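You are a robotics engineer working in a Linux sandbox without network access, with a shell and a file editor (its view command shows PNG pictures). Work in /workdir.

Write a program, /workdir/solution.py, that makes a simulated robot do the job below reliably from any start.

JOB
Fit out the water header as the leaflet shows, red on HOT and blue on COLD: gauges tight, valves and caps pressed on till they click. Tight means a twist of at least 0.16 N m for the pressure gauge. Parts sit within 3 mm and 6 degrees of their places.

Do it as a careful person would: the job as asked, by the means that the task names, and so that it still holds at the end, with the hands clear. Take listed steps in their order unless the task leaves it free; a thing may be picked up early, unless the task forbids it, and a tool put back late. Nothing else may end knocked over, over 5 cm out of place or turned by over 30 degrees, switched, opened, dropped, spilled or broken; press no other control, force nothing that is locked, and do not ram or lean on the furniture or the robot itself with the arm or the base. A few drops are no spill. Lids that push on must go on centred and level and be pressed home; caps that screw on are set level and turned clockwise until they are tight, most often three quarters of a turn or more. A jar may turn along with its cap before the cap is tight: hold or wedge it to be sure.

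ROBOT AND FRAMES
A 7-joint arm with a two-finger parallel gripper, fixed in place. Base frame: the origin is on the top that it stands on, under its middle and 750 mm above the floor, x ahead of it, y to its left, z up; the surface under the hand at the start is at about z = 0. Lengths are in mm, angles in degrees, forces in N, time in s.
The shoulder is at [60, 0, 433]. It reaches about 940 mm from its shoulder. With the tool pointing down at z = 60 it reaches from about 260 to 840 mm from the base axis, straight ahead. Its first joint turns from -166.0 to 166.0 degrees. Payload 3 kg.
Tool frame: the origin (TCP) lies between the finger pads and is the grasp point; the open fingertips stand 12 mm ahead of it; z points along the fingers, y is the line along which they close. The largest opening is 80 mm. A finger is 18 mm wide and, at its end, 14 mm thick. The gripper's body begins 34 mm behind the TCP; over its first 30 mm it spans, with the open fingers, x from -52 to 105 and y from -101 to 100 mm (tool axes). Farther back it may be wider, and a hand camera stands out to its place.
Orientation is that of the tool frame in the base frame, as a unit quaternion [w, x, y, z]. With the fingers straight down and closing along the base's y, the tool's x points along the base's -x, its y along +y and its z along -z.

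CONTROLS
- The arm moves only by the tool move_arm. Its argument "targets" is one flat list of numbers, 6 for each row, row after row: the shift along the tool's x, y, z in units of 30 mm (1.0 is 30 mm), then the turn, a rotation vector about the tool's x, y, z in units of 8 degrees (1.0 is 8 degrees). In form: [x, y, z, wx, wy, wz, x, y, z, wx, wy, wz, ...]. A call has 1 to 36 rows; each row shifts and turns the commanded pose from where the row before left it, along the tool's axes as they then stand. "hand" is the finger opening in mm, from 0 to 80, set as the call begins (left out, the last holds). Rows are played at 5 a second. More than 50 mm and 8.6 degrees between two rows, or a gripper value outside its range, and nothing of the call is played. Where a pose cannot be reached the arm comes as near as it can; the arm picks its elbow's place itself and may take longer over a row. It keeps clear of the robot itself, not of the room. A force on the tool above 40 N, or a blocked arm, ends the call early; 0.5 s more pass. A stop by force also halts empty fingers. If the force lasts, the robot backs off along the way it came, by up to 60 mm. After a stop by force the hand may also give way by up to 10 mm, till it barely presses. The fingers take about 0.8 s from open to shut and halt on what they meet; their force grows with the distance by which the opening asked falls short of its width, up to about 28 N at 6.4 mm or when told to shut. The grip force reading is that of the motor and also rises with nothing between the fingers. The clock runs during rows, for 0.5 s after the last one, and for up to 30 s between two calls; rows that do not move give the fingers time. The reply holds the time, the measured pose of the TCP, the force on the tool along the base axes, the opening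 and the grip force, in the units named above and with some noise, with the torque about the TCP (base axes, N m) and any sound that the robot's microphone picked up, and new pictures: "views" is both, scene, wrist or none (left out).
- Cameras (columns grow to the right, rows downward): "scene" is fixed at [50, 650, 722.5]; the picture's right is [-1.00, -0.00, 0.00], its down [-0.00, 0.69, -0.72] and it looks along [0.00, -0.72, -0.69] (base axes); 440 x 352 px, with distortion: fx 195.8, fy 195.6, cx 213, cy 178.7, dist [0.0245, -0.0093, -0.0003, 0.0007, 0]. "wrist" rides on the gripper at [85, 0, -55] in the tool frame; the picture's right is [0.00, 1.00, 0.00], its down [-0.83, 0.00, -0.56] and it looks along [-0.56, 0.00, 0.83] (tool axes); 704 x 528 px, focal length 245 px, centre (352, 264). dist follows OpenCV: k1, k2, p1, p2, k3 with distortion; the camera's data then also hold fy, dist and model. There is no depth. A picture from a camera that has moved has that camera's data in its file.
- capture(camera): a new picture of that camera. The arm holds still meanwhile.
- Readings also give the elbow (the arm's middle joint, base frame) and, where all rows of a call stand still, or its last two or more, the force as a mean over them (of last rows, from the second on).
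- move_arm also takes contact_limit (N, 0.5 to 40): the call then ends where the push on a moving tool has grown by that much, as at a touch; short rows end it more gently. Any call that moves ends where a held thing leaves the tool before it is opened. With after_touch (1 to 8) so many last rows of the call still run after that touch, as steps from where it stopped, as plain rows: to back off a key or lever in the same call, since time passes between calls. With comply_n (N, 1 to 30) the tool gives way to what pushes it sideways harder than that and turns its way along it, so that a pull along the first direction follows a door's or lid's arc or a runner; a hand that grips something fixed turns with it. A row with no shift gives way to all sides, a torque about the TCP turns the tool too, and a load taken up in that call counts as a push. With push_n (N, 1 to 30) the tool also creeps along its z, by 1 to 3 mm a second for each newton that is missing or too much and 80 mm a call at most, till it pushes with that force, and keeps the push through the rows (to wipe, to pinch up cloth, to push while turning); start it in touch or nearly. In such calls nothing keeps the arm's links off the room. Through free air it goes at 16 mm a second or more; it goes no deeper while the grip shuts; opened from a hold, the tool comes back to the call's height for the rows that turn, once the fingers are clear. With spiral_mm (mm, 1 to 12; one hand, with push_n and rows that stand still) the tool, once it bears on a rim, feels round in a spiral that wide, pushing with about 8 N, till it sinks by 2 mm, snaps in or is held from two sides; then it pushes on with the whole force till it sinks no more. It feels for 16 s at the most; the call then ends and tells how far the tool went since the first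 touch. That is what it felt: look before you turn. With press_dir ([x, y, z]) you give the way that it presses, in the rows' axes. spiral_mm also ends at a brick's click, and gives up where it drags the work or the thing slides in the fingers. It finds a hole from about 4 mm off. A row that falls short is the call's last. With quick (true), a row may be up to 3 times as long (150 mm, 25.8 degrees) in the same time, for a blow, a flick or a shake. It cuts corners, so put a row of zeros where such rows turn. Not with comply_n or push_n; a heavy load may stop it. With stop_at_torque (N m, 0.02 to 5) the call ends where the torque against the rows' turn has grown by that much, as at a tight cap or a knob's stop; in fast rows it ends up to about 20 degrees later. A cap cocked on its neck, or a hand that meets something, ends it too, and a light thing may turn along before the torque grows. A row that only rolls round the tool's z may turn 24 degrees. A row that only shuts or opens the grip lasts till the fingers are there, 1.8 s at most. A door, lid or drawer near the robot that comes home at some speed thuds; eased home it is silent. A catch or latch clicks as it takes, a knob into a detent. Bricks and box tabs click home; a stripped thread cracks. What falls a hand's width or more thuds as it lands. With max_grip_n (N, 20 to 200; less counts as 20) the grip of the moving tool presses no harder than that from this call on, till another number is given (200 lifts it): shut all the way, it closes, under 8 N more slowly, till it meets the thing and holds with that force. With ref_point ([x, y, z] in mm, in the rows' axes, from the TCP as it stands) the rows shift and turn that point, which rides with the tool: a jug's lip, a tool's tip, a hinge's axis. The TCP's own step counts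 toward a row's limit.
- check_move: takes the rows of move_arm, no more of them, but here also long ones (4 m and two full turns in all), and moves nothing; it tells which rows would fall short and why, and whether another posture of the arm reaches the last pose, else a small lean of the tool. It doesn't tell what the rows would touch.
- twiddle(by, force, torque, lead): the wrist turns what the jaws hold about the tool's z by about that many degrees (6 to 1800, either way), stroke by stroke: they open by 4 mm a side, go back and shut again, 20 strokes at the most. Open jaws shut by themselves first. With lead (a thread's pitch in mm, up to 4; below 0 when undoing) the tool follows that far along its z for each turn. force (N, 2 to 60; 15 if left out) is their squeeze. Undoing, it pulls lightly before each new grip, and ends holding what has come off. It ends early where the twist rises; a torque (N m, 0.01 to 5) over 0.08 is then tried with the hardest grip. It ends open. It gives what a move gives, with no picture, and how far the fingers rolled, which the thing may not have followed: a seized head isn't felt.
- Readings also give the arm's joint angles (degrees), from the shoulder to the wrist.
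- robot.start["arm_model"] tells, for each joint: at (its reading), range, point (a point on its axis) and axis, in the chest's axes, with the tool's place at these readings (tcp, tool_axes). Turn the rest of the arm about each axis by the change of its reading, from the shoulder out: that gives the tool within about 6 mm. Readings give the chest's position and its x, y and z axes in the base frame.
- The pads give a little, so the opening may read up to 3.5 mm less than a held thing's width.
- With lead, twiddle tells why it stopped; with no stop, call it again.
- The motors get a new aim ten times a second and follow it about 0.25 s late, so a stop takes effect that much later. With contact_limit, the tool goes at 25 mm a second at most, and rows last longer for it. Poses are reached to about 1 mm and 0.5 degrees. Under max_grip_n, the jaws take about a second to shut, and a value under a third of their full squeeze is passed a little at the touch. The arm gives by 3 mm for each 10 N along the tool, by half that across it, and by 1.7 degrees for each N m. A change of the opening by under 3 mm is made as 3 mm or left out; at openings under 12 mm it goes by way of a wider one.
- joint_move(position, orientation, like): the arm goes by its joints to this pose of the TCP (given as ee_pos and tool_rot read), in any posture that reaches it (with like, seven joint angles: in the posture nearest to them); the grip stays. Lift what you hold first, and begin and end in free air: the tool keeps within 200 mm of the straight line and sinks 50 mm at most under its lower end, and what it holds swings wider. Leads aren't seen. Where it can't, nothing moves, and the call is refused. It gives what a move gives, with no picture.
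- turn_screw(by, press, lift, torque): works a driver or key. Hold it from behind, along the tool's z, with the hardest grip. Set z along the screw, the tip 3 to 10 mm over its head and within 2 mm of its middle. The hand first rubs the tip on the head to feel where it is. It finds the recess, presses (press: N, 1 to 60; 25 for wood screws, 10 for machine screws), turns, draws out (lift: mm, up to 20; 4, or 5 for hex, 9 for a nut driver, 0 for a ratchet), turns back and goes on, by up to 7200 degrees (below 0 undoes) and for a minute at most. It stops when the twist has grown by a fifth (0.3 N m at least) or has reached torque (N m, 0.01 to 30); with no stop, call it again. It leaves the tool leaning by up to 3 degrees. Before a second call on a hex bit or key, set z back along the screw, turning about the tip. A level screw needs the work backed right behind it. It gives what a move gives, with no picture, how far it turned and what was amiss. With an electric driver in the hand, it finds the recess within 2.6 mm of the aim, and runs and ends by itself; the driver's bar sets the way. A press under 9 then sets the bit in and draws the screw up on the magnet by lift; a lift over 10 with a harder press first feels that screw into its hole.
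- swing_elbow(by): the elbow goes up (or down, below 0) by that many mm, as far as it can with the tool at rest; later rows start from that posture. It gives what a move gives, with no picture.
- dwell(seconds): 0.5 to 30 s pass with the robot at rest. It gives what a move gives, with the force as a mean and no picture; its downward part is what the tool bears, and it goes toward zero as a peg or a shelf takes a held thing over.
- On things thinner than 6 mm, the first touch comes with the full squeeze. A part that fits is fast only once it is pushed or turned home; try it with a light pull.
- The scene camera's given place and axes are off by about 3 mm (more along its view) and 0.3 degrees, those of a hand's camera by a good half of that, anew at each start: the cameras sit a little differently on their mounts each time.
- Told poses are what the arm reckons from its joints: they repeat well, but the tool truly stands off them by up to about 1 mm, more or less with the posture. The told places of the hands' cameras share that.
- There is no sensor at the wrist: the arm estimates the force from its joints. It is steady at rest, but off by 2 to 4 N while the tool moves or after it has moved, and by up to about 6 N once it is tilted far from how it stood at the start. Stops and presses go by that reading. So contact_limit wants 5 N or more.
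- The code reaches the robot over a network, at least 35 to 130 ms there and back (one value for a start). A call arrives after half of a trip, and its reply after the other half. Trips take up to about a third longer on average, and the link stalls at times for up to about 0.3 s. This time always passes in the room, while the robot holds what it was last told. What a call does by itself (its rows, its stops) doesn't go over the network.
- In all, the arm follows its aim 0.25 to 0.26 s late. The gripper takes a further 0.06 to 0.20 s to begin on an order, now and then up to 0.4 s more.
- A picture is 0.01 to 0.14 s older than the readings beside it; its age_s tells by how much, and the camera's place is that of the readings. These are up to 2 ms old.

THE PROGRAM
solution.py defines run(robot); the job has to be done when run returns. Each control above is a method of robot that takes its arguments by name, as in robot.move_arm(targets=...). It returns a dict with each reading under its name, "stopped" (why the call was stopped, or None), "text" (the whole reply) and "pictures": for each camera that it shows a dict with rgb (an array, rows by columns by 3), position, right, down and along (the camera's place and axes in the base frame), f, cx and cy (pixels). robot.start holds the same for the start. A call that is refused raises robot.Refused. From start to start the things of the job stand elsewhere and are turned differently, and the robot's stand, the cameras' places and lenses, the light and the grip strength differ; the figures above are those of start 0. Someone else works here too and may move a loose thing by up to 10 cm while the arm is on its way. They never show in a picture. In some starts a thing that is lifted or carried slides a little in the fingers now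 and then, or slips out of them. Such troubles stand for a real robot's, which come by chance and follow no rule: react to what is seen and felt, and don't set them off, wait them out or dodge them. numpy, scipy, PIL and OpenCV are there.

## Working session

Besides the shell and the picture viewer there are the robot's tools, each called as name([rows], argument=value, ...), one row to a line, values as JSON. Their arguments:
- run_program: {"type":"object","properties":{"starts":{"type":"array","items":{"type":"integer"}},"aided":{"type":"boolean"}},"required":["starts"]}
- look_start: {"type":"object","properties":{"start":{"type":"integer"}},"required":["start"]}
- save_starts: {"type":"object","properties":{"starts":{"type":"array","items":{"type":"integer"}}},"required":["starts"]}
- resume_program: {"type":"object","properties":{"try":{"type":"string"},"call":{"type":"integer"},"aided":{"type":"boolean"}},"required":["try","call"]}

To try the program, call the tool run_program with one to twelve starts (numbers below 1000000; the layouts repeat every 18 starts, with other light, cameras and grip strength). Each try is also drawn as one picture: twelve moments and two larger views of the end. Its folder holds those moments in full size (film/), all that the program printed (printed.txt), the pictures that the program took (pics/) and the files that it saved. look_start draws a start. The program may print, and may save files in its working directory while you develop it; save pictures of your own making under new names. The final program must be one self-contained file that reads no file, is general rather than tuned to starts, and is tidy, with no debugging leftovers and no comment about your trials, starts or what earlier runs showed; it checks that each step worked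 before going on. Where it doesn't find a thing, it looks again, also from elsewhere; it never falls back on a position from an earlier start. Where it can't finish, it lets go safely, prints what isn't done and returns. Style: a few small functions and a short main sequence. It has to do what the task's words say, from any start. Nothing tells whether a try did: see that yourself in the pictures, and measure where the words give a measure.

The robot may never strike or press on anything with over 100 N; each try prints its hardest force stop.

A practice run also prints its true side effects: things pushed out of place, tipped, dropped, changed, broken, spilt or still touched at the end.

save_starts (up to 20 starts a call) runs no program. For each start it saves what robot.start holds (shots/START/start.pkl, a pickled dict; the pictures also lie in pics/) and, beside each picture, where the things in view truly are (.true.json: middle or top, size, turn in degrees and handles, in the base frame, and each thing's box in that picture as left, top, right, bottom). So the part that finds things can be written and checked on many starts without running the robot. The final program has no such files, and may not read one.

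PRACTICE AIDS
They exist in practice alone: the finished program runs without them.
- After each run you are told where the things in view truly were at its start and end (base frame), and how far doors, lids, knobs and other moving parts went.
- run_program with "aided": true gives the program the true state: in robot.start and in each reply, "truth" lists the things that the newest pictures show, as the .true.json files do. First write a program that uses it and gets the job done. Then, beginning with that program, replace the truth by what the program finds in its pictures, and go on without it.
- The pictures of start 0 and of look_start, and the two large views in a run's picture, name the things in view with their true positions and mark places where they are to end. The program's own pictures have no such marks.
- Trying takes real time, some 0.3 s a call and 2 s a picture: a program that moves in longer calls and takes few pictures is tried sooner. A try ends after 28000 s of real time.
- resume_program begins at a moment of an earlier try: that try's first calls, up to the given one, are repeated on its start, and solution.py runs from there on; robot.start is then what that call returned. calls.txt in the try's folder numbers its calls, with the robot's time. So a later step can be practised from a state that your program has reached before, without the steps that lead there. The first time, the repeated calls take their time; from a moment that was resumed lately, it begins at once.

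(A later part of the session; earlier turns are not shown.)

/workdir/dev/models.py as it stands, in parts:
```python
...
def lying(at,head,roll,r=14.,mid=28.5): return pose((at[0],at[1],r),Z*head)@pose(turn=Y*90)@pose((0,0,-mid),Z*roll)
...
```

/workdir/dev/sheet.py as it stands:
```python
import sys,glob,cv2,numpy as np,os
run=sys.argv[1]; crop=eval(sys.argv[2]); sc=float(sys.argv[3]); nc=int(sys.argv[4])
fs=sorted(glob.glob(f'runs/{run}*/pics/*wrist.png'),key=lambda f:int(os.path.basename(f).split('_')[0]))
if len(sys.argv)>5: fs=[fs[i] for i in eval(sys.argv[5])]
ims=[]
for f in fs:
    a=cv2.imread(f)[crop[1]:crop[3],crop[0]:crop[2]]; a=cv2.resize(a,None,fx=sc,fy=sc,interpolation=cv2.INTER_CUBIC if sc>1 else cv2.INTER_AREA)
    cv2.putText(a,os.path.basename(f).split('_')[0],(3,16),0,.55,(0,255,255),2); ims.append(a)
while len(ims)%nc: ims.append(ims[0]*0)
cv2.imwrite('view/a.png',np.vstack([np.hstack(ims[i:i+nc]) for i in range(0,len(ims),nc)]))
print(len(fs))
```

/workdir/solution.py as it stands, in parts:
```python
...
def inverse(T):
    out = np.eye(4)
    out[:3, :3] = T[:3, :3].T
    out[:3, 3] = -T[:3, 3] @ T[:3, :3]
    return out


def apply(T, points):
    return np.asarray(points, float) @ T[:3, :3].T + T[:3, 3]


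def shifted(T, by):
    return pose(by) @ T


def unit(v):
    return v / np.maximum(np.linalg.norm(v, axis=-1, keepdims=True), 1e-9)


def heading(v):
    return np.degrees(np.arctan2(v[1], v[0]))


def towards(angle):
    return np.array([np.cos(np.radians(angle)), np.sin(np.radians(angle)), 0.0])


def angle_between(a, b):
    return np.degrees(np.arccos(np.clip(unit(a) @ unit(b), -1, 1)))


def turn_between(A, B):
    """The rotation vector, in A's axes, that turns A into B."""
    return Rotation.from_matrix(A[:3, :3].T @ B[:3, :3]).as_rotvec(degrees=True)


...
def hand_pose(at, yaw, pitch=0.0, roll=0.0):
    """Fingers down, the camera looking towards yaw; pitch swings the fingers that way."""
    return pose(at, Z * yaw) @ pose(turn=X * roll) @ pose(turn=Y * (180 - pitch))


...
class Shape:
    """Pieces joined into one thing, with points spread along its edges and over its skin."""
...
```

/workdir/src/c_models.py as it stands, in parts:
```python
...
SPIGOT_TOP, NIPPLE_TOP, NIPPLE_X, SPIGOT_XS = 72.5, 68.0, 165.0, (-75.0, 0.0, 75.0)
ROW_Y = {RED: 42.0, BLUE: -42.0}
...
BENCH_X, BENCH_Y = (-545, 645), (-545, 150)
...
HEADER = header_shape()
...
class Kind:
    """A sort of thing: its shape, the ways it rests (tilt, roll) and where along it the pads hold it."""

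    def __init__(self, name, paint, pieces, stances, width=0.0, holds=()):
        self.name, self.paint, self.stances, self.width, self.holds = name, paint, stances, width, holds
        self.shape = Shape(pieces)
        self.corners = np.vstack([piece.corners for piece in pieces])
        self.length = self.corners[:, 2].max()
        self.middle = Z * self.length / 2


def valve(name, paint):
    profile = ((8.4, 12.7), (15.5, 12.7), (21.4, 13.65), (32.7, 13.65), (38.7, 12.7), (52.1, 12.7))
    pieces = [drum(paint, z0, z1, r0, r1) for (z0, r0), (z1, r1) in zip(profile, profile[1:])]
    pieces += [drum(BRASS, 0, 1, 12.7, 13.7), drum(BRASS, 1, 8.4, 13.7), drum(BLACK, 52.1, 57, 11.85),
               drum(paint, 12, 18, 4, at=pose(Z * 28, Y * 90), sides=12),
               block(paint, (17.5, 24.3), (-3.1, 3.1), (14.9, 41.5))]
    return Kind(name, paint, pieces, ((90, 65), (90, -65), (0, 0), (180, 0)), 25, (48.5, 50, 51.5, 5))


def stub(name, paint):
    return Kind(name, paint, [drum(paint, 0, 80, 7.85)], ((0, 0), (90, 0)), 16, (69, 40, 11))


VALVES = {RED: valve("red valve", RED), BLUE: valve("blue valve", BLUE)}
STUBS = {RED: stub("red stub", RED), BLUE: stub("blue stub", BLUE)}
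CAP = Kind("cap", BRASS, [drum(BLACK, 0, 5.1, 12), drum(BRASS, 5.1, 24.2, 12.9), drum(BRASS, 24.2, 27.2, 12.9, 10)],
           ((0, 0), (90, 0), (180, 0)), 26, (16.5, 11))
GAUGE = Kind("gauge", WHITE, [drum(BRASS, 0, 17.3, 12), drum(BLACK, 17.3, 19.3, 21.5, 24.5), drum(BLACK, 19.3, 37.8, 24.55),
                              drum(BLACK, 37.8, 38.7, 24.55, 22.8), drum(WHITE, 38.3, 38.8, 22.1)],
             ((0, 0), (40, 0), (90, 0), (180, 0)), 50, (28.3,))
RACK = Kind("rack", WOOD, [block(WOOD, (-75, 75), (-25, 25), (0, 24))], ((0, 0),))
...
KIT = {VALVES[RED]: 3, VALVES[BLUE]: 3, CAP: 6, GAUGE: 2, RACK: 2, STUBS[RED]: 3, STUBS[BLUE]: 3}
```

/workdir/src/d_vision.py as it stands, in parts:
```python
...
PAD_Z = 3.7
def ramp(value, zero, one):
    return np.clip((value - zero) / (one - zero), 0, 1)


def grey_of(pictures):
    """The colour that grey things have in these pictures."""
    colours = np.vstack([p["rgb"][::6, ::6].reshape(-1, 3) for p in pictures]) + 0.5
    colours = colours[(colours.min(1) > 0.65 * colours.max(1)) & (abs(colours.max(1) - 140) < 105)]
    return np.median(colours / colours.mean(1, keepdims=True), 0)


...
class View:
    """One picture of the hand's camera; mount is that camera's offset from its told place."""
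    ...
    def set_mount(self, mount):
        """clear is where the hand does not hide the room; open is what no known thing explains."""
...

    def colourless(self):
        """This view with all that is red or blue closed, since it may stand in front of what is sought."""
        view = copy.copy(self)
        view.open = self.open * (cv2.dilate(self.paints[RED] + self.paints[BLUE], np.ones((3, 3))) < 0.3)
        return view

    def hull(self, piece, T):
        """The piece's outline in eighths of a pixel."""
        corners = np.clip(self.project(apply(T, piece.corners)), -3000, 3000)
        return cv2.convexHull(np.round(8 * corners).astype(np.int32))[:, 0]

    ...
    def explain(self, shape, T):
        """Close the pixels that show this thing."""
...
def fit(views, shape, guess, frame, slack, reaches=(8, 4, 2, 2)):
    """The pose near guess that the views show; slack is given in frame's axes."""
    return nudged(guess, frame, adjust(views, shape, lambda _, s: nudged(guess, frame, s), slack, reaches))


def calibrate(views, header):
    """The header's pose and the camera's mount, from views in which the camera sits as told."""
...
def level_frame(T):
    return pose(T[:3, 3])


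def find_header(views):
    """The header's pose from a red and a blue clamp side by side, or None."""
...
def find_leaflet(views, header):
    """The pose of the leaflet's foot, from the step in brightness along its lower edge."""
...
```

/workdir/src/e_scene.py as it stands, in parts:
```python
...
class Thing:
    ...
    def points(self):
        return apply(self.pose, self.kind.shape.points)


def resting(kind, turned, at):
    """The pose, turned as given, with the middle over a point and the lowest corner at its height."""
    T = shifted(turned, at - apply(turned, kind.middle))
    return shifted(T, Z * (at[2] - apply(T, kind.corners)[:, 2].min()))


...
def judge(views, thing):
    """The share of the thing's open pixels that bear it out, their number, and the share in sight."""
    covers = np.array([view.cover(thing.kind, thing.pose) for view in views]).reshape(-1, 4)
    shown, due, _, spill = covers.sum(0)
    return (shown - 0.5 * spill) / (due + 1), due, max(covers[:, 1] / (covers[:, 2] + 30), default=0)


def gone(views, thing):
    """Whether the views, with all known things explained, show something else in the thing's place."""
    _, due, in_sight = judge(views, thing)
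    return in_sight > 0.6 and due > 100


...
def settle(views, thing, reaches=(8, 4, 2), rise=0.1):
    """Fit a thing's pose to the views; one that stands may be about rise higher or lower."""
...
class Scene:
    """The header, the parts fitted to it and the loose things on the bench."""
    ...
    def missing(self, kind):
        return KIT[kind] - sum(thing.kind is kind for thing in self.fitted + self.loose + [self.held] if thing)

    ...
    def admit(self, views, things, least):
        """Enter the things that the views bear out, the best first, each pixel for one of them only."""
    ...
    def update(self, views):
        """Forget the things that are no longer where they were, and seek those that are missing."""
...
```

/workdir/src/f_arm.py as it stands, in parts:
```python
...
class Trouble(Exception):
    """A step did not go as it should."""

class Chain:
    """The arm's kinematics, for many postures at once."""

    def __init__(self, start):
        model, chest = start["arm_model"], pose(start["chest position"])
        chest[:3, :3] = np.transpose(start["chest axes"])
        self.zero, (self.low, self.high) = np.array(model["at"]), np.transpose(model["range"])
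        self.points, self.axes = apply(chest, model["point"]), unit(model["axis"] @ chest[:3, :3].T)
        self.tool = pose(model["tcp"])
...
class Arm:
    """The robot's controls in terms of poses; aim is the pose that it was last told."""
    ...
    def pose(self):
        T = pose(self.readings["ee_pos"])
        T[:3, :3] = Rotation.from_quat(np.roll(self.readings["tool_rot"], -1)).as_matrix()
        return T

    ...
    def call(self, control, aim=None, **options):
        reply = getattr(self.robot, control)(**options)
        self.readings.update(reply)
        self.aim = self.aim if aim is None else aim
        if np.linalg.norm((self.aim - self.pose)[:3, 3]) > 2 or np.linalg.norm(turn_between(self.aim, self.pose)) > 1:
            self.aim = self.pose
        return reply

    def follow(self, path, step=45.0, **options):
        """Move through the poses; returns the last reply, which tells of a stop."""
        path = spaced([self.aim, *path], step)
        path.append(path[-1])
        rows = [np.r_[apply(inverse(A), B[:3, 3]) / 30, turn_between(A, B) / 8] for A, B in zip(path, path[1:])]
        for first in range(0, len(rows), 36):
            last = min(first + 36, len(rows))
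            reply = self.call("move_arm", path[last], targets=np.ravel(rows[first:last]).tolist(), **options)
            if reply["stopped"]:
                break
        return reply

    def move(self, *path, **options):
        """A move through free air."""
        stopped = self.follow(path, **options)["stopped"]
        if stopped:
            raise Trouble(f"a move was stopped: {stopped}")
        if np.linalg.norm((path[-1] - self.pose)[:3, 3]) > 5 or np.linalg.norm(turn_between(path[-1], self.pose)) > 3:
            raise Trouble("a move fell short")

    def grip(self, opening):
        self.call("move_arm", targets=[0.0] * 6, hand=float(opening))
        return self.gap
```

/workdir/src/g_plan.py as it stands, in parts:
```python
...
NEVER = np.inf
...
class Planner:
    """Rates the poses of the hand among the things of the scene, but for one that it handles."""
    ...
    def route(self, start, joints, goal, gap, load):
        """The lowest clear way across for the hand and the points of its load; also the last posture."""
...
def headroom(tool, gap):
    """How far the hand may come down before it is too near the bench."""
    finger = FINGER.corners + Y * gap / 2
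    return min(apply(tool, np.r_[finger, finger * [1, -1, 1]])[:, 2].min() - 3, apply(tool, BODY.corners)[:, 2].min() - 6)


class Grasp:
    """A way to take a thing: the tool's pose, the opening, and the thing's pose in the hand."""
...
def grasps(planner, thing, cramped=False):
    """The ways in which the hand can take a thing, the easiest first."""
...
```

```bash
cd /workdir; cat >> src/g_plan.py <<'E'


def seating(planner, kind, held, seat, opening):
    """The cost and the pose of the tool that best brings a part, held so, to its seat."""
    spins = [0] if kind in VALVES.values() else range(0, 360, 15)
    tools = [seat @ pose(turn=Z * spin) @ inverse(held) for spin in spins]
    costs = planner.costs(tools, opening) + [angle_between(-T[:3, 0], planner.scene.header[:3, 1]) / 60 for T in tools]
    return costs.min(), tools[costs.argmin()]


def lowered(tool, kind, held, spot):
    """The tool, turned as it is, where the held thing touches the bench at a spot."""
    return resting(kind, tool @ held, spot) @ inverse(held)


def letting_go(grasp):
    """The cost and the pitch at which to set a thing down: upright if that can be, else lying."""
    kind, (_, _, taken, roll, _, _), options = grasp.thing.kind, grasp.way, [(NEVER, 0)]
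    for pitch in range(-45, 46, 15):
        tool = lowered(hand_pose(0 * Z, 0, pitch, roll), kind, grasp.held, 0 * Z)
        tilt = Thing(kind, tool @ grasp.held).tilt
        if headroom(tool, grasp.opening) > -1.5:
            if tilt < kind.sway:
                options.append((tilt / 5, pitch))
            elif abs(tilt - 90) < 20 and (pitch == taken or grasp.thing.tilt > 110):
                options.append((5 + abs(tilt - 90) / 5, pitch))
    return min(options)


def free_spots(planner, near):
    """Places on the bench with room around them and in easy reach, the best first."""
    grid = np.dstack(np.meshgrid(np.arange(BENCH_X[0] + 70, BENCH_X[1] - 70, 20), np.arange(BENCH_Y[0] + 70, -90, 20), 0))
    spots = apply(planner.scene.header, grid.reshape(-1, 3))
    room = cKDTree(planner.points[::3, :2]).query(spots[:, :2])[0]
    reach = np.linalg.norm(spots - planner.chain.shoulder, axis=1)
    costs = 6 * ramp(room, 130, 45) + (abs(reach - 480) / 130) ** 2 + np.linalg.norm(spots - near, axis=1) / 400
    costs[room < 45] = NEVER
    while costs.min() < NEVER:
        yield costs.min(), spots[costs.argmin()]
        costs[np.linalg.norm(spots - spots[costs.argmin()], axis=1) < 60] = NEVER


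def landing(planner, grasp):
    """The tool pose at which to set a thing down so that it is easy to take again."""
    kind, pitch, options = grasp.thing.kind, letting_go(grasp)[1], [(NEVER, None)]
    for cost, spot in free_spots(planner, grasp.thing.centre):
        if cost > min(option[0] for option in options):
            break
        tools = [lowered(hand_pose(spot, yaw, pitch, grasp.way[3]), kind, grasp.held, spot) for yaw in range(0, 360, 15)]
        things = [Thing(kind, tool @ grasp.held) for tool in tools]
        again = [hand_pose(apply(t.pose, Z * kind.holds[0]), *((heading(-t.pose[:, 0]), 0) if t.tilt < 45 else
                                                               (heading(t.pose[:, 2]), -45))) for t in things]
        turns = [np.linalg.norm(turn_between(grasp.tool, tool)) / 200 for tool in tools]
        options += zip(cost + planner.costs(tools, grasp.opening) + planner.costs(again, grasp.opening) + turns, tools)
    cost, tool = min(options, key=lambda option: option[0])
    if cost == NEVER:
        raise Trouble(f"no room to set the {kind.name} down")
    return tool
E
python3 - <<'E'
s=open('/workdir/src/c_models.py').read()
s=s.replace('''    """A sort of thing: its shape, the ways it rests (tilt, roll) and where along it the pads hold it."""

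    def __init__(self, name, paint, pieces, stances, width=0.0, holds=()):
        self.name, self.paint, self.stances, self.width, self.holds = name, paint, stances, width, holds
        self.shape = Shape(pieces)''','''    """A sort of thing: its shape, the ways it rests (tilt, roll), its width between the pads,
    where along it they may hold it, and the tilt from which it still comes to stand."""

    def __init__(self, name, paint, pieces, stances, width=0.0, holds=(), sway=0.0):
        self.name, self.paint, self.stances, self.width, self.holds = name, paint, stances, width, holds
        self.shape, self.sway = Shape(pieces), sway''')
s=s.replace("(48.5, 50, 51.5, 5))","(48.5, 50, 51.5, 5), 10)").replace("(69, 40, 11))","(69, 40, 11), 6)").replace("(16.5, 11))","(16.5, 11), 20)").replace("(28.3,))","(28.3,), 17)")
s+='''

VALVE_SEAT = 56.5
STUB_SEAT = 94.5
CAP_SEAT = 155.5


def steps():
    """The leaflet's order: each part, its seat on the header and the height of what it goes on."""
    rows = [(paint, x, y) for paint, y in ROW_Y.items() for x in SPIGOT_XS]
    return ([(GAUGE, pose((NIPPLE_X, y, 56.3)), NIPPLE_TOP) for y in ROW_Y.values()]
            + [(VALVES[paint], pose((x, y, VALVE_SEAT), -Z * 90), SPIGOT_TOP) for paint, x, y in rows]
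            + [(STUBS[paint], pose((x, y, STUB_SEAT)), VALVE_SEAT + VALVES[paint].length) for paint, x, y in rows]
            + [(CAP, pose((x, y, CAP_SEAT)), STUB_SEAT + STUBS[paint].length) for paint, x, y in rows])
'''
open('/workdir/src/c_models.py','w').write(s)

s=open('/workdir/src/d_vision.py').read()
s=s.replace('''    def colourless(self):''','''    def hide(self, shape, T):
        """Take out the pixels of a thing that stands in front of what is sought."""
        mask = np.zeros(self.rgb.shape[:2], np.uint8)
        for piece in shape.pieces:
            cv2.fillConvexPoly(mask, self.hull(piece, T), 1, shift=3)
        free = 1 - cv2.dilate(mask, np.ones((9, 9)))
        self.clear, self.open = self.clear * free, self.open * free

    def colourless(self):''')
open('/workdir/src/d_vision.py','w').write(s)

s=open('/workdir/src/e_scene.py').read()
s=s.replace('''def gone(views, thing):
    """Whether the views, with all known things explained, show something else in the thing's place."""
    _, due, in_sight = judge(views, thing)''','''def gone(views, thing):
    """Whether views from above, with all known things explained, show something else in the thing's place."""
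    _, due, in_sight = judge([v for v in views if angle_between(v.camera[:3, 3] - thing.centre, Z) < 62], thing)''')
s+='''
    def recheck(self, view, thing):
        """Update the scene from a close view; returns the thing as it is now, if it is still about there."""
        self.loose.remove(thing)
        self.explain([view])
        self.admit([view], [settle([view], thing, (12, 6, 3, 2), 0.4)], 0.6)
        self.update([view])
        return next((t for t in self.loose if t.kind is thing.kind and np.linalg.norm(t.centre - thing.centre) < 8
                     and angle_between(t.pose[:3, 2], thing.pose[:3, 2]) < 12), None)
'''
open('/workdir/src/e_scene.py','w').write(s)

s=open('/workdir/src/f_arm.py').read()
s=s.replace('''class Chain:''','''class Short(Trouble):
    """The arm did not get as far as it was told."""


class Chain:''').replace('raise Trouble("a move fell short")','raise Short("a move fell short")')
s=s.replace('''    def grip(self''','''    def reach(self, goal, joints):
        """Go by the joints, to the posture nearest to the given one."""
        quaternion = np.roll(Rotation.from_matrix(goal[:3, :3]).as_quat(), 1)
        try:
            self.call("joint_move", goal, position=goal[:3, 3].tolist(), orientation=quaternion.tolist(), like=joints.tolist())
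        except self.robot.Refused as refusal:
            raise Short(f"a move was refused: {refusal}") from None
        self.move(goal)

    def picture(self):
        return self.call("capture", camera="wrist")["pictures"]["wrist"]

    def grip(self''')
open('/workdir/src/f_arm.py','w').write(s)
E
cat > src/h_job.py <<'E'


# ---------------------------------------------------------------- the work

class Fitter:
    """Looks, fetches and fits. While it holds a part, grasp tells how."""

    def __init__(self, robot):
        self.arm, self.scene, self.grasp, self.failed = Arm(robot), None, None, []
        self.grey, self.mount = grey_of([robot.start["pictures"]["wrist"]]), np.eye(4)

    def planner(self, without=None):
        return Planner(self.arm.chain, self.scene, without)

    def look(self):
        return View(self.arm.picture(), self.arm.gap, self.grey, self.mount)

    def travel(self, goal, opening=None):
        """Up, across and down to a pose in free air."""
        arm, options = self.arm, {} if opening is None else {"hand": float(opening)}
        load = apply(self.grasp.held, self.scene.held.kind.shape.dots[::3, :3]) if self.grasp else [0 * Z]
        path, joints = self.planner().route(arm.aim, arm.joints, goal, max(arm.gap, opening or 0), load)
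        try:
            arm.move(path[0], path[0], *path, **options)
        except Short:
            arm.move(shifted(arm.aim, Z * max(0, 300 - arm.aim[2, 3])))
            arm.reach(shifted(goal, Z * max(0, 300 - goal[2, 3])), joints)
        if arm.aim[2, 3] > goal[2, 3] + 1:
            arm.move(goal)

    # ------------------------------------------------------------ finding things

    def sweep(self, radius, bearings):
        """Pictures from high above, in an arc around the robot."""
        arm, pictures = self.arm, []
        for bearing in bearings:
            now = heading(arm.aim[:3, 3] - arm.chain.shoulder)
            arc = np.linspace(now, bearing, int(abs(bearing - now) / 10) + 2)
            arm.move(*(hand_pose(arm.chain.shoulder + towards(a) * radius + Z * 400, a, -15) for a in arc), hand=80.0)
            pictures.append(arm.picture())
        return pictures

    def survey(self):
        """Find the header, measure the camera's mount on it, and find the parts."""
        bearings = np.linspace(-75, 112.5, 6)
        self.arm.move(shifted(self.arm.aim, Z * (420 - self.arm.aim[2, 3])))
        for radius, order in ((450, bearings), (560, bearings[::-1] - 18), (380, bearings + 18)):
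            pictures = self.sweep(radius, order)
            self.grey = grey_of(pictures)
            views = [View(picture, 80, self.grey) for picture in pictures]
            header = find_header(views)
            if header is not None:
                break
        else:
            raise Trouble("the header was not found")
        self.scene = Scene(header, find_leaflet(views, header))
        for yaw in (180, 90, 0):
            self.travel(header @ hand_pose((50, 0, 170), yaw))
            views.append(self.look())
        header, self.mount = calibrate(views, header)
        for view in views:
            view.set_mount(self.mount)
        self.scene = Scene(header, find_leaflet(views, header))
        views += [self.look_down(apply(header, (x, -60, 0)), heading(header[:, 1])) for x in (380, -290)]
        self.scene.update(views)
        self.search(lambda: not any(map(self.scene.missing, KIT)), self.arm.chain.shoulder, rounds=1)

    def look_down(self, spot, yaw):
        """A view of the bench around a spot, as nearly towards yaw as the arm allows."""
        outward = spot - self.arm.chain.shoulder
        spot = self.arm.chain.shoulder + unit(outward) * np.clip(np.linalg.norm(outward), 300, 680)
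        turns = np.arange(-180, 180, 30)
        tools = [hand_pose(spot + Z * 270, yaw + turn, -10) for turn in turns]
        self.travel(tools[np.argmin(self.planner().costs(tools, 80) + abs(turns) / 30)], 80)
        return self.look()

    def search(self, content, near, rounds=3):
        """Look over the bench, from near a point outward and then from other sides, until content."""
        spots = apply(self.scene.header, [(x, y, 0) for x in range(-400, 600, 225) for y in (0, -190, -400)])
        spots = spots[np.linalg.norm(spots - self.arm.chain.shoulder, axis=1) < 900]
        for turn in (90, 210, 330)[:rounds]:
            for spot in sorted(spots, key=lambda spot: np.linalg.norm(spot - near)):
                if content():
                    return
                self.scene.update([self.look_down(spot, heading(self.scene.header[:, 0]) + turn)])

    def find(self, kind):
        def found():
            return [thing for thing in self.scene.loose if thing.kind is kind]

        self.search(found, self.arm.aim[:3, 3])
        if not found():
            raise Trouble(f"no {kind.name} was found")
        return found()

    # ------------------------------------------------------------ taking and setting down

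    def options(self, thing, seat=None):
        """Ways to take a thing, as (cost, grasp, whether it can go straight to the seat)."""
        planner, found = self.planner(thing), []
        for grasp in grasps(planner, thing):
            cost = grasp.cost + 4 * sum(np.linalg.norm(grasp.tool[:3] - T[:3] * 1.0) < 0 for T in self.failed)
            if found and cost > min(option[0] for option in found):
                break
            if seat is not None and grasp.lean < 3 and grasp.way[0] == thing.kind.holds[0]:
                found.append((cost + seating(planner, thing.kind, grasp.held, seat, grasp.opening)[0], grasp, True))
            found.append((cost + 5 + letting_go(grasp)[0], grasp, False))
        return [option for option in found if option[0] < NEVER]

    def take(self, grasp):
        """Look again from close by and take the thing; False if it is no longer there."""
        arm, (hold, yaw, *way) = self.arm, grasp.way
        self.travel(shifted(grasp.tool, Z * 65), grasp.opening)
        thing = self.scene.recheck(self.look(), grasp.thing)
        if thing is None:
            return False
        if not thing.on_end:
            yaw += heading(thing.pose[:, 2]) - heading(grasp.thing.pose[:, 2])
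        grasp = Grasp(thing, hold, yaw, *way)
        if self.planner(thing).costs([grasp.tool], grasp.opening)[0] == NEVER:
            return False
        arm.move(shifted(grasp.tool, Z * 55))
        arm.follow([grasp.tool], step=5, contact_limit=8)
        if np.linalg.norm((arm.pose - grasp.tool)[:3, 3]) > 3 or not -3.5 < arm.grip(0) - grasp.width < 2.5:
            self.failed.append(grasp.tool)
            arm.grip(grasp.opening)
            raise Trouble(f"the fingers did not get hold of the {thing.kind.name}")
        grasp.held = shifted(grasp.held, (inverse(arm.pose) @ grasp.tool)[:3, 3] * [1, 0, 1])
        self.scene.loose.remove(thing)
        self.grasp, self.scene.held = grasp, thing
        arm.move(shifted(arm.aim, Z * 30), step=10)
        return True

    def look_at_held(self):
        """A view, from which the part's pose in the fingers is brought up to date."""
        view, shape = self.look(), self.scene.held.kind.shape
        before = self.grasp.held  #DBG
        seen = fit([view], shape, view.tool @ self.grasp.held, view.tool @ pose(Z * PAD_Z), (1, 0.3, 0.5, 0.3, 1, 3), (10, 5, 3, 2))
        self.grasp.held = inverse(view.tool) @ seen
        print("   held", before[:3, 3], "->", self.grasp.held[:3, 3], turn_between(before, self.grasp.held), judge([view], Thing(self.scene.held.kind, seen)))  #DBG
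        view.hide(shape, seen)
        return view

    def let_go(self):
        self.arm.grip(self.grasp.opening)
        self.grasp = self.scene.held = None
        self.arm.move(shifted(self.arm.aim, Z * 45), step=15)

    def set_down(self):
        """Set the held part down in a free place, upright where that can be."""
        arm, kind, tool = self.arm, self.scene.held.kind, landing(self.planner(), self.grasp)
        self.travel(shifted(tool, Z * 20))
        arm.follow([shifted(tool, -Z * 4)], step=3, contact_limit=5)
        thing = Thing(kind, arm.pose @ self.grasp.held)
        turned = pose(turn=Z * heading(thing.pose[:, 0])) if thing.tilt < 45 else thing.pose
        self.scene.loose.append(Thing(kind, resting(kind, turned, thing.centre * [1, 1, 0])))
        self.let_go()

    def fetch(self, kind, seat):
        """Get a part into the hand, upright and held so that it can go on its seat."""
        for _ in range(12):
            options = [option for thing in self.find(kind) for option in self.options(thing, seat)]
            if not options:
                raise Trouble(f"no {kind.name} can be reached")
            _, grasp, ready = min(options, key=lambda option: option[0])
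            print("take", kind.name, grasp.thing.centre, round(grasp.thing.tilt), grasp.way, round(grasp.cost, 1), ready)  #DBG
            if self.take(grasp):
                if ready:
                    return
                self.set_down()
        raise Trouble(f"no {kind.name} could be brought upright into the hand")

    # ------------------------------------------------------------ fitting

    def aim_at(self, kind, seat, mouth):
        """Bring the held part's foot over the mouth of its seat; returns the tool's pose at the seat."""
        arm, rise = self.arm, Z * (mouth - seat[2, 3] + 8)
        cost, tool = seating(self.planner(), kind, self.grasp.held, seat, self.grasp.opening)
        spin = inverse(seat) @ tool @ self.grasp.held
        self.travel(shifted(tool, rise + Z * 15))
        arm.move(shifted(tool, rise))
        view = self.look_at_held()
        header = self.scene.header
        seen = fit([view], HEADER, header, level_frame(seat), (1, 1, 1, 0.01, 0.01, 0.03), (4, 2, 2))
        print("   site", (seen @ inverse(header) @ seat - seat)[:3, 3])  #DBG
        foot = (seen @ inverse(header) @ seat)[:3, 3]
        tool = shifted(tool, foot - (tool @ self.grasp.held)[:3, 3])
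        arm.move(shifted(tool, rise - Z * 3))
        return tool

    def press(self, kind, seat, mouth):
        arm, tool = self.arm, self.aim_at(kind, seat, mouth)
        print("   SEAT", tool.tolist())  #DBG
        arm.follow([tool], step=2, contact_limit=6)
        reply = arm.call("move_arm", targets=[0.0] * 12, push_n=30, spiral_mm=4)
        print(reply["text"])  #DBG
        print("   foot at", (arm.pose @ self.grasp.held)[2, 3])  #DBG
        self.look()
        self.scene.fitted.append(Thing(kind, seat))
        self.let_go()
        self.look()
E
cat > dev/dbg.py <<'E'


np.set_printoptions(precision=2,suppress=True,linewidth=220,legacy='1.25')
import pickle,time
KNOWN={'time_s','ee_pos','tool_rot','wrist_force','wrist_torque','finger_gap','finger_force','joint angles','elbow','chest position','chest axes','stopped','text','pictures','truth',"joints allow a turn about the tool's z of",'mean force'}
_call=Arm.call; _n=[0]; HINV=[np.eye(4)]
def _dbg_call(s,control,aim=None,**o):
    l=_call(s,control,aim,**o); _n[0]+=1
    if control!='capture':
        print(f' #{_n[0]}',control,{k:v for k,v in o.items() if k not in('targets','position','orientation','like')},'t',l['time_s'],'p',apply(HINV[0],l['ee_pos']).round(1),'F',l['wrist_force'],'gap',l['finger_gap'],'j',np.round(l['joint angles']).astype(int),(l['stopped'] or '')[:90],{k:str(v)[:150] for k,v in l.items() if k not in KNOWN and not k.startswith('stopped in')} or '',flush=True)
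    else: print(f' #{_n[0]} picture')
    return l
Arm.call=_dbg_call
_survey=Fitter.survey
def _dbg_survey(s):
    _survey(s); HINV[0]=inverse(s.scene.header)
    print('header',s.scene.header[:2,3],heading(s.scene.header[:,0]),'missing',{k.name:s.scene.missing(k) for k in KIT if s.scene.missing(k)})
    pickle.dump((s.scene.header,s.mount,s.grey,[(t.kind.name,t.pose) for t in s.scene.loose]),open('survey.pkl','wb'))
Fitter.survey=_dbg_survey
E
cat > dev/exp3.py <<'E'
def run(robot):
    f=Fitter(robot); f.survey(); H=f.scene.header
    S=steps()
    for i in (2,8,14):
        kind,seat,mouth=S[i]; f.fetch(kind,H@seat); f.press(kind,H@seat,mouth)
E
cat src/*.py dev/dbg.py dev/exp3.py > solution.py; python3 -c "import solution"
```

```text
(no output)
```

run_program(starts=[1])

```text
start 1: the program ran to its end; ended at 236 s after 95 calls; force stops 0; side effects: none; picture: runs/014_start1/film.png
truly, at the start (base frame, mm): red pipe stub middle [271.0, 188.0, 45.0], turned -70.0 degrees; red pipe stub middle [255.0, 235.0, 45.0], turned -70.0 degrees; red pipe stub middle [238.0, 282.0, 45.0], turned -70.0 degrees; blue pipe stub middle [614.0, -107.0, 45.0], turned -14.0 degrees; blue pipe stub middle [662.0, -119.0, 45.0], turned -14.0 degrees; blue pipe stub middle [711.0, -131.0, 45.0], turned -14.0 degrees; red valve middle [351.0, 65.0, 11.0], turned 16.0 degrees; test cap middle [148.0, 311.0, 14.0], turned -118.0 degrees; red valve middle [261.0, 459.0, 11.0], turned -163.0 degrees; test cap middle [300.0, 113.0, 14.0], turned 69.0 degrees; red valve middle [300.0, 361.0, 11.0], turned 19.0 degrees; test cap middle [377.0, 329.0, 14.0], turned 15.0 degrees; blue valve middle [447.0, -246.0, 11.0], turned 88.0 degrees; test cap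 middle [544.0, -397.0, 14.0], turned -176.0 degrees; blue valve middle [731.0, -274.0, 11.0], turned -173.0 degrees; test cap middle [350.0, -115.0, 14.0], turned 81.0 degrees
truly, at the end (base frame, mm): red pipe stub middle [271.0, 188.0, 45.0], turned -70.0 degrees; red pipe stub middle [255.0, 235.0, 45.0], turned -70.0 degrees; red pipe stub middle [429.0, 252.0, 134.0], turned -96.0 degrees; blue pipe stub middle [614.0, -107.0, 45.0], turned -14.0 degrees; blue pipe stub middle [662.0, -119.0, 45.0], turned -14.0 degrees; blue pipe stub middle [711.0, -131.0, 45.0], turned -14.0 degrees; red valve middle [351.0, 65.0, 11.0], turned 16.0 degrees; test cap middle [148.0, 311.0, 14.0], turned -118.0 degrees; red valve middle [261.0, 459.0, 11.0], turned -163.0 degrees; test cap middle [300.0, 113.0, 14.0], turned 69.0 degrees; red valve middle [425.0, 249.0, 85.0], turned -52.0 degrees; test cap middle [377.0, 329.0, 14.0], turned 15.0 degrees; blue valve middle [447.0, -246.0, 11.0], turned 88.0 degrees; test cap middle [429.0, 252.0, 171.0], turned -101.0 degrees; blue valve middle [731.0, -274.0, 11.0], turned -173.0 degrees; test cap middle [350.0, -115.0, 14.0], turned 81.0 degrees
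1 -336.2   83.3] F [-0.5, 0.4, 1.8] gap 44.1 j [-23  48 -16 105  24  30 -21]  
 #81 picture
 #82 move_arm {} t 198.2 p [ 465.6 -336.7   74.1] F [0.1, 1.1, 2.7] gap 44.1 j [-23  50 -16 104  24  30 -22]  
 #83 move_arm {'contact_limit': 8} t 201.3 p [ 465.5 -335.9   18.3] F [0.7, 3.4, 2.2] gap 44.1 j [-25  57 -13  99  25  27 -22]  
 #84 move_arm {'hand': 0.0} t 202.8 p [ 465.6 -335.8   18.3] F [0.9, 3.3, 2.1] gap 25.0 j [-25  57 -13  99  25  27 -22]  
 #85 move_arm {} t 204.2 p [ 465.3 -336.3   48.5] F [-0.8, 1.0, 1.0] gap 25.0 j [-24  53 -14 102  24  28 -22]  
 #86 move_arm {} t 210.1 p [-75.   42.7 215.9] F [-1.3, 0.1, 1.3] gap 25.0 j [ 31   7   3 148  -1  25  -9]  
 #87 move_arm {} t 211.1 p [-74.9  42.9 201.3] F [0.0, 0.4, 0.5] gap 25.0 j [ 31  10   3 147  -1  23  -9]  
 #88 picture
   held [ 0.55 -0.   18.08] -> [ 0.99  0.17 18.16] [0.28 0.45 0.05] (0.8334436624086706, 4624.0, 0.8778865649858129)
   site [-0.03  0.16  0.16]
 #89 move_arm {} t 212.3 p [-74.8  42.8 198.1] F [0.0, 0.1, 1.9] gap 25.0 j [ 31  10   3 147  -1  22  -9]  
   SEAT [[-0.721684232339336, -0.6922220520423085, 0.000706724216856661, 430.17692007229266], [-0.6922215828069048, 0.7216845719072066, 0.0008117680794549374, 252.63640153629677], [-0.0010719557296413956, 9.663046725852616e-05, -0.9999994207865655, 173.82453599696498], [0.0, 0.0, 0.0, 1.0]]
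 #90 move_arm {'contact_limit': 6} t 215.8 p [-74.8  43.4 175.5] F [0.1, 0.4, 5.2] gap 25.0 j [ 31  14   3 147  -2  19  -8]  
 #91 move_arm {'push_n': 30, 'spiral_mm': 4} t 232.7 p [-74.5  43.2 175. ] F [-0.9, 0.3, 9.0] gap 25.0 j [ 31  14   3 147  -2  18  -7]  {'the tool went since the first touch': '[-0.5, -0.7, -0.2]'}
time_s: 232.7
ee_pos: [430.6, 252.4, 175.0]
tool_rot: [0.006, -0.363, 0.932, 0.001]
wrist_force: [-0.9, 0.3, 9.0]
mean force: [-0.49, 0.38, 10.11]
wrist_torque: [-0.02, -0.22, -0.04]
finger_gap: 25.0
finger_force: 31.1
joint angles: [31.0, 14.3, 2.8, 147.2, -2.1, 17.8, -6.8]
elbow: [193.0, 85.0, 719.0]
joints allow a turn about the tool's z of: [170.0, -240.0]
the tool went since the first touch: [-0.5, -0.7, -0.2]
chest position: [-0.0, 0.0, 433.0]
chest axes: [[1.0, 0.0, 0.0001], [0.0, 1.0, 0.0001], [-0.0001, -0.0001, 1.0]]
   foot at 156.8276319038854
 #92 picture
 #93 move_arm {'hand': 44.0} t 234.3 p [-74.7  43.3 175.2] F [-0.8, -0.3, 1.2] gap 44.1 j [ 31  14   3 147  -2  18  -7]  {'heard': 'snap'}
 #94 move_arm {} t 235.9 p [-74.5  41.5 216. ] F [-1.0, 0.3, 0.6] gap 44.1 j [ 31   7   3 148  -2  24  -8]  
 #95 picture
```

```bash
cd /workdir; grep -E '^ #|^take|^  |^header' runs/014_start1/printed.txt | grep -v SEAT | cut -c1-230 | sed -n 20,110p; python3 dev/sheet.py 014 '(200,130,504,460)' 1.1 4 'range(12,24)'
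```

```text
 #20 move_arm {'hand': 80.0} t 42.6 p [ 679.5 -140.6  269.3] F [-1.0, 1.3, -0.6] gap 80.0 j [ 15  32 -29 102   8  55 -61]  
 #21 picture
 #22 move_arm {'hand': 80.0} t 49.1 p [206.8 333.7 270.1] F [0.0, 2.2, -1.4] gap 80.0 j [ 67 -10  -2 156   5  44  16]  
 #23 picture
header [452.81 169.22] -44.94647435766335 missing {}
take red valve [295.37 359.48  14.78] 90 (5, 109.1287454463288, 0, 0, 0, 18) 0.9 False
 #24 move_arm {'hand': 43.0} t 69.5 p [-266.3   33.5   85.6] F [-0.5, 0.7, -0.1] gap 42.9 j [ 57  30   1 143  -6   7 -45]  
 #25 picture
 #26 move_arm {} t 70.7 p [-266.8   33.5   76.2] F [-1.0, 0.5, 1.4] gap 42.9 j [ 57  32   1 142  -6   6 -45]  
 #27 move_arm {'contact_limit': 8} t 73.9 p [-266.8   33.7   20.7] F [-0.6, 1.1, 2.3] gap 42.9 j [ 58  42   0 138  -7   0 -45]  
 #28 move_arm {'hand': 0.0} t 75.5 p [-266.8   33.9   21.2] F [-1.1, 0.8, 2.6] gap 26.9 j [ 58  42   0 138  -7   0 -45]  
 #29 move_arm {} t 77.1 p [-266.1   33.9   51. ] F [-1.7, 0.8, 0.4] gap 26.9 j [ 57  37   0 140  -7   3 -45]  
 #30 move_arm {} t 84.6 p [ 288.4 -459.1  114.2] F [-1.7, 1.7, 0.9] gap 26.9 j [ -56   26    2  144   -5   11 -139]  
 #31 move_arm {} t 85.8 p [ 288.9 -459.    40.5] F [-0.8, -1.4, 0.6] gap 26.9 j [ -54   39    0  138   -6    2 -138]  
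 #32 move_arm {'contact_limit': 5} t 88.2 p [ 288.8 -458.8   21.3] F [-1.4, 0.1, 3.1] gap 26.9 j [ -54   42    0  136   -7    1 -137] stopped in row 9: the force on the tool changed by as much as was asked; the commanded pos 
 #33 move_arm {'hand': 43.0} t 89.2 p [ 288.9 -458.8   21.3] F [-1.6, -0.2, 3.2] gap 42.9 j [ -54   42    0  136   -7    1 -137]  
 #34 move_arm {} t 90.8 p [ 288.9 -459.4   65.6] F [-0.3, -1.1, 2.2] gap 42.9 j [ -56   34    1  140   -7    5 -137]  
take red valve [ 333.04 -382.89   13.67] 90 (48.5, -90.16181025030478, -45, 0, 0, 18) 3.0 False
 #35 move_arm {'hand': 43.0} t 97.7 p [ 321.6 -492.1   90.5] F [1.0, 0.9, 4.5] gap 42.9 j [-44  50 -20 102  34  78   4]  
 #36 move_arm {} t 98.7 p [ 321.4 -491.5   83.8] F [1.3, 0.7, 4.0] gap 42.9 j [-44  51 -20 101  35  78   4]  
 #37 picture
 #38 move_arm {} t 100.0 p [ 316.  -498.3   73.2] F [1.3, -0.1, 1.9] gap 42.9 j [-45  52 -20 101  36  77   4]  
 #39 move_arm {'contact_limit': 8} t 103.2 p [ 315.5 -498.3   19. ] F [0.0, 1.2, 2.5] gap 42.9 j [-47  59 -18  97  37  74   3]  
 #40 move_arm {'hand': 0.0} t 104.3 p [ 315.4 -498.2   18.9] F [0.0, 1.2, 2.5] gap 25.0 j [-47  59 -18  97  37  74   3]  
 #41 move_arm {} t 106.0 p [ 315.7 -498.3   48.8] F [0.6, 0.8, 0.8] gap 25.0 j [-46  55 -19 100  36  76   3]  
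 #42 move_arm {} t 111.6 p [ 301.5 -479.2   71.7] F [-1.5, -1.5, -0.9] gap 25.0 j [ -69   36    6  133  104   38 -166]  
 #43 move_arm {'contact_limit': 5} t 114.0 p [ 301.2 -479.2   52. ] F [-1.1, 0.9, 1.2] gap 25.0 j [ -69   40    5  131  106   38 -169] stopped in row 9: the force on the tool changed by as much as was asked; the commanded pos 
 #44 move_arm {'hand': 43.0} t 115.0 p [ 301.1 -479.1   51.9] F [-0.5, 1.2, 0.4] gap 42.9 j [ -69   40    5  131  106   38 -169]  
 #45 move_arm {} t 116.6 p [ 300.6 -479.    96.6] F [-1.1, -1.0, -0.5] gap 42.9 j [ -68   32    5  136  103   38 -164]  
take red valve [ 332.78 -382.7    28.5 ] 0 (48.5, 245.4529034014809, 0, 0, 0, 18) 0.0 True
 #46 move_arm {'hand': 43.0} t 122.3 p [ 304.6 -475.9  121.7] F [-0.2, 1.3, 1.1] gap 42.9 j [-19  31 -29 138  44  20  28]  
 #47 move_arm {} t 123.3 p [ 304.8 -475.7  117.4] F [0.0, 1.1, 1.6] gap 42.9 j [-19  31 -28 137  45  20  27]  
 #48 picture
 #49 move_arm {} t 124.5 p [ 304.2 -476.2  107.5] F [-0.1, 0.6, 1.0] gap 42.9 j [-21  33 -26 137  47  19  26]  
 #50 move_arm {'contact_limit': 8} t 127.7 p [ 305.  -476.2   52.3] F [0.7, -0.5, 2.2] gap 42.9 j [-28  41 -18 132  54  14  20]  
 #51 move_arm {'hand': 0.0} t 128.9 p [ 305.  -476.2   52.4] F [0.7, -0.2, 2.7] gap 23.4 j [-28  41 -18 132  54  14  20]  
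 #52 move_arm {} t 130.5 p [ 304.  -476.    81.6] F [-0.4, 1.0, -0.6] gap 23.4 j [-24  37 -22 134  50  17  23]  
 #53 move_arm {} t 136.4 p [-77.   41.5 148.1] F [-0.6, -0.1, 0.2] gap 23.4 j [ 31  19   3 146  -3  15  -9]  
 #54 move_arm {} t 137.4 p [-74.1  41.8 132.6] F [-1.1, 0.1, 1.9] gap 23.4 j [ 30  22   3 145  -3  13  -9]  
 #55 picture
   held [ 0.37 -0.24 52.16] -> [ 1.13  0.39 51.94] [-0.36 -0.39 -0.21] (0.9144905368021283, 6483.0, 0.8884244786090532)
   site [0.04 0.05 0.53]
 #56 move_arm {} t 138.7 p [-73.8  43.4 130.7] F [-1.0, 0.9, 1.2] gap 23.4 j [ 30  22   3 145  -3  13  -9]  
 #57 move_arm {'contact_limit': 6} t 141.1 p [-74.6  43.5 119.8] F [-1.1, 1.1, 4.7] gap 23.4 j [ 30  24   3 144  -4  12  -9] stopped in row 9: the force on the tool changed by as much as was asked; the commanded pos 
 #58 move_arm {'push_n': 30, 'spiral_mm': 4} t 144.8 p [-75.5  43.2 108.1] F [0.6, 1.7, 2.9] gap 23.4 j [ 32  26   2 144  -5  10  -8] stopped in row 2: it sank and bears again, or is held from two sides; the commanded pose i {'the
   foot at 56.15809196165569
 #59 picture
 #60 move_arm {'hand': 43.0} t 145.9 p [-75.5  43.2 108. ] F [0.4, 1.5, 3.1] gap 43.3 j [ 32  26   2 144  -5  10  -8]  
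 #61 move_arm {} t 147.5 p [-75.9  43.8 152.6] F [-0.2, -0.5, 2.2] gap 43.3 j [ 31  18   3 146  -4  16  -9]  
 #62 picture
take red stub [237.13 281.59  40.  ] 0 (69, 80.35331252122492, 0, 0, 0, 18) 0.7 True
 #63 move_arm {'hand': 34.0} t 151.1 p [-231.9  -72.3  136.7] F [-0.9, 1.5, 1.8] gap 34.3 j [ 48  12   4 165 -19   3  -9]  
 #64 picture
 #65 move_arm {} t 152.3 p [-233.7  -69.5  127.6] F [-1.3, -0.1, 1.7] gap 34.3 j [ 51  15   2 164 -20   1  -8]  
 #66 move_arm {'contact_limit': 8} t 155.4 p [-233.3  -69.    72.1] F [-1.7, -0.2, 1.9] gap 34.3 j [ 59  29  -6 159 -20  -8  -6]  
 #67 move_arm {'hand': 0.0} t 156.6 p [-233.3  -69.    72.2] F [-1.8, -0.3, 2.1] gap 15.2 j [ 59  29  -6 159 -20  -8  -6]  
 #68 move_arm {} t 158.2 p [-233.9  -70.   101.9] F [-0.1, 0.4, 0.6] gap 15.2 j [ 56  21  -3 162 -21  -3  -6]  
 #69 move_arm {} t 160.9 p [-74.9  43.  208.3] F [-0.9, 0.2, 1.4] gap 15.2 j [ 31   9   3 147  -1  24  -4]  
 #70 move_arm {} t 161.9 p [-74.6  43.  193.5] F [-0.6, -0.5, 0.2] gap 15.2 j [ 31  11   3 147  -1  22  -4]  
 #71 picture
   held [ 0.5  -0.03 72.14] -> [ 0.39  0.23 71.69] [0.21 0.06 0.42] (0.8597445703794643, 4302.0, 0.8934970866130234)
   site [-0.15  0.3   0.37]
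 #72 move_arm {} t 163.2 p [-74.5  43.2 190.2] F [-0.5, -0.2, 0.5] gap 15.2 j [ 31  12   3 147  -1  21  -4]  
 #73 move_arm {'contact_limit': 6} t 165.2 p [-74.6  42.8 180.2] F [0.5, -0.9, 0.8] gap 15.2 j [ 31  13   3 147  -1  20  -4] stopped in row 7: the force on the tool changed by as much as was asked; the commanded pos 
 #74 move_arm {'push_n': 30, 'spiral_mm': 4} t 184.8 p [-74.6  44.2 159.7] F [2.4, 1.8, 10.1] gap 15.2 j [ 31  17   3 146  -2  16  -4]  {'the tool went since the first touch': '[0.5, -0.1, -1.6]'}
   foot at 88.01357867685468
 #75 picture
 #76 move_arm {'hand': 34.0} t 186.3 p [-74.8  44.  159.7] F [0.9, 0.0, 1.4] gap 33.9 j [ 31  17   3 146  -2  16  -4]  
 #77 move_arm {} t 187.9 p [-74.3  42.9 201. ] F [0.5, -0.6, -0.4] gap 33.9 j [ 31  10   3 147  -2  23  -4]  
 #78 picture
take cap [ 543.37 -396.68   13.59] 0 (16.5, 326.80557022656524, 0, 0, 0, 18) 0.0 True
 #79 move_arm {'hand': 44.0} t 195.6 p [ 464.1 -336.6  208.6] F [-1.0, 1.9, 2.5] gap 44.1 j [-18  33 -22 110  18  41 -18]  
 #80 move_arm {} t 197.0 p [ 464.1 -336.2   83.3] F [-0.5, 0.4, 1.8] gap 44.1 j [-23  48 -16 105  24  30 -21]  
 #81 picture
 #82 move_arm {} t 198.2 p [ 465.6 -336.7   74.1] F [0.1, 1.1, 2.7] gap 44.1 j [-23  50 -16 104  24  30 -22]  
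 #83 move_arm {'contact_limit': 8} t 201.3 p [ 465.5 -335.9   18.3] F [0.7, 3.4, 2.2] gap 44.1 j [-25  57 -13  99  25  27 -22]  
 #84 move_arm {'hand': 0.0} t 202.8 p [ 465.6 -335.8   18.3] F [0.9, 3.3, 2.1] gap 25.0 j [-25  57 -13  99  25  27 -22]  
 #85 move_arm {} t 204.2 p [ 465.3 -336.3   48.5] F [-0.8, 1.0, 1.0] gap 25.0 j [-24  53 -14 102  24  28 -22]  
 #86 move_arm {} t 210.1 p [-75.   42.7 215.9] F [-1.3, 0.1, 1.3] gap 25.0 j [ 31   7   3 148  -1  25  -9]  
 #87 move_arm {} t 211.1 p [-74.9  42.9 201.3] F [0.0, 0.4, 0.5] gap 25.0 j [ 31  10   3 147  -1  23  -9]  
 #88 picture
   held [ 0.55 -0.   18.08] -> [ 0.99  0.17 18.16] [0.28 0.45 0.05] (0.8334436624086706, 4624.0, 0.8778865649858129)
   site [-0.03  0.16  0.16]
 #89 move_arm {} t 212.3 p [-74.8  42.8 198.1] F [0.0, 0.1, 1.9] gap 25.0 j [ 31  10   3 147  -1  22  -9]  
 #90 move_arm {'contact_limit': 6} t 215.8 p [-74.8  43.4 175.5] F [0.1, 0.4, 5.2] gap 25.0 j [ 31  14   3 147  -2  19  -8]  
 #91 move_arm {'push_n': 30, 'spiral_mm': 4} t 232.7 p [-74.5  43.2 175. ] F [-0.9, 0.3, 9.0] gap 25.0 j [ 31  14   3 147  -2  18  -7]  {'the tool went since the first touch': '[-0.5, -0.7, -0.2]'}
   foot at 156.8276319038854
 #92 picture
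 #93 move_arm {'hand': 44.0} t 234.3 p [-74.7  43.3 175.2] F [-0.8, -0.3, 1.2] gap 44.1 j [ 31  14   3 147  -2  18  -7]  {'heard': 'snap'}
 #94 move_arm {} t 235.9 p [-74.5  41.5 216. ] F [-1.0, 0.3, 0.6] gap 44.1 j [ 31   7   3 148  -2  24  -8]  
 #95 picture
12
```

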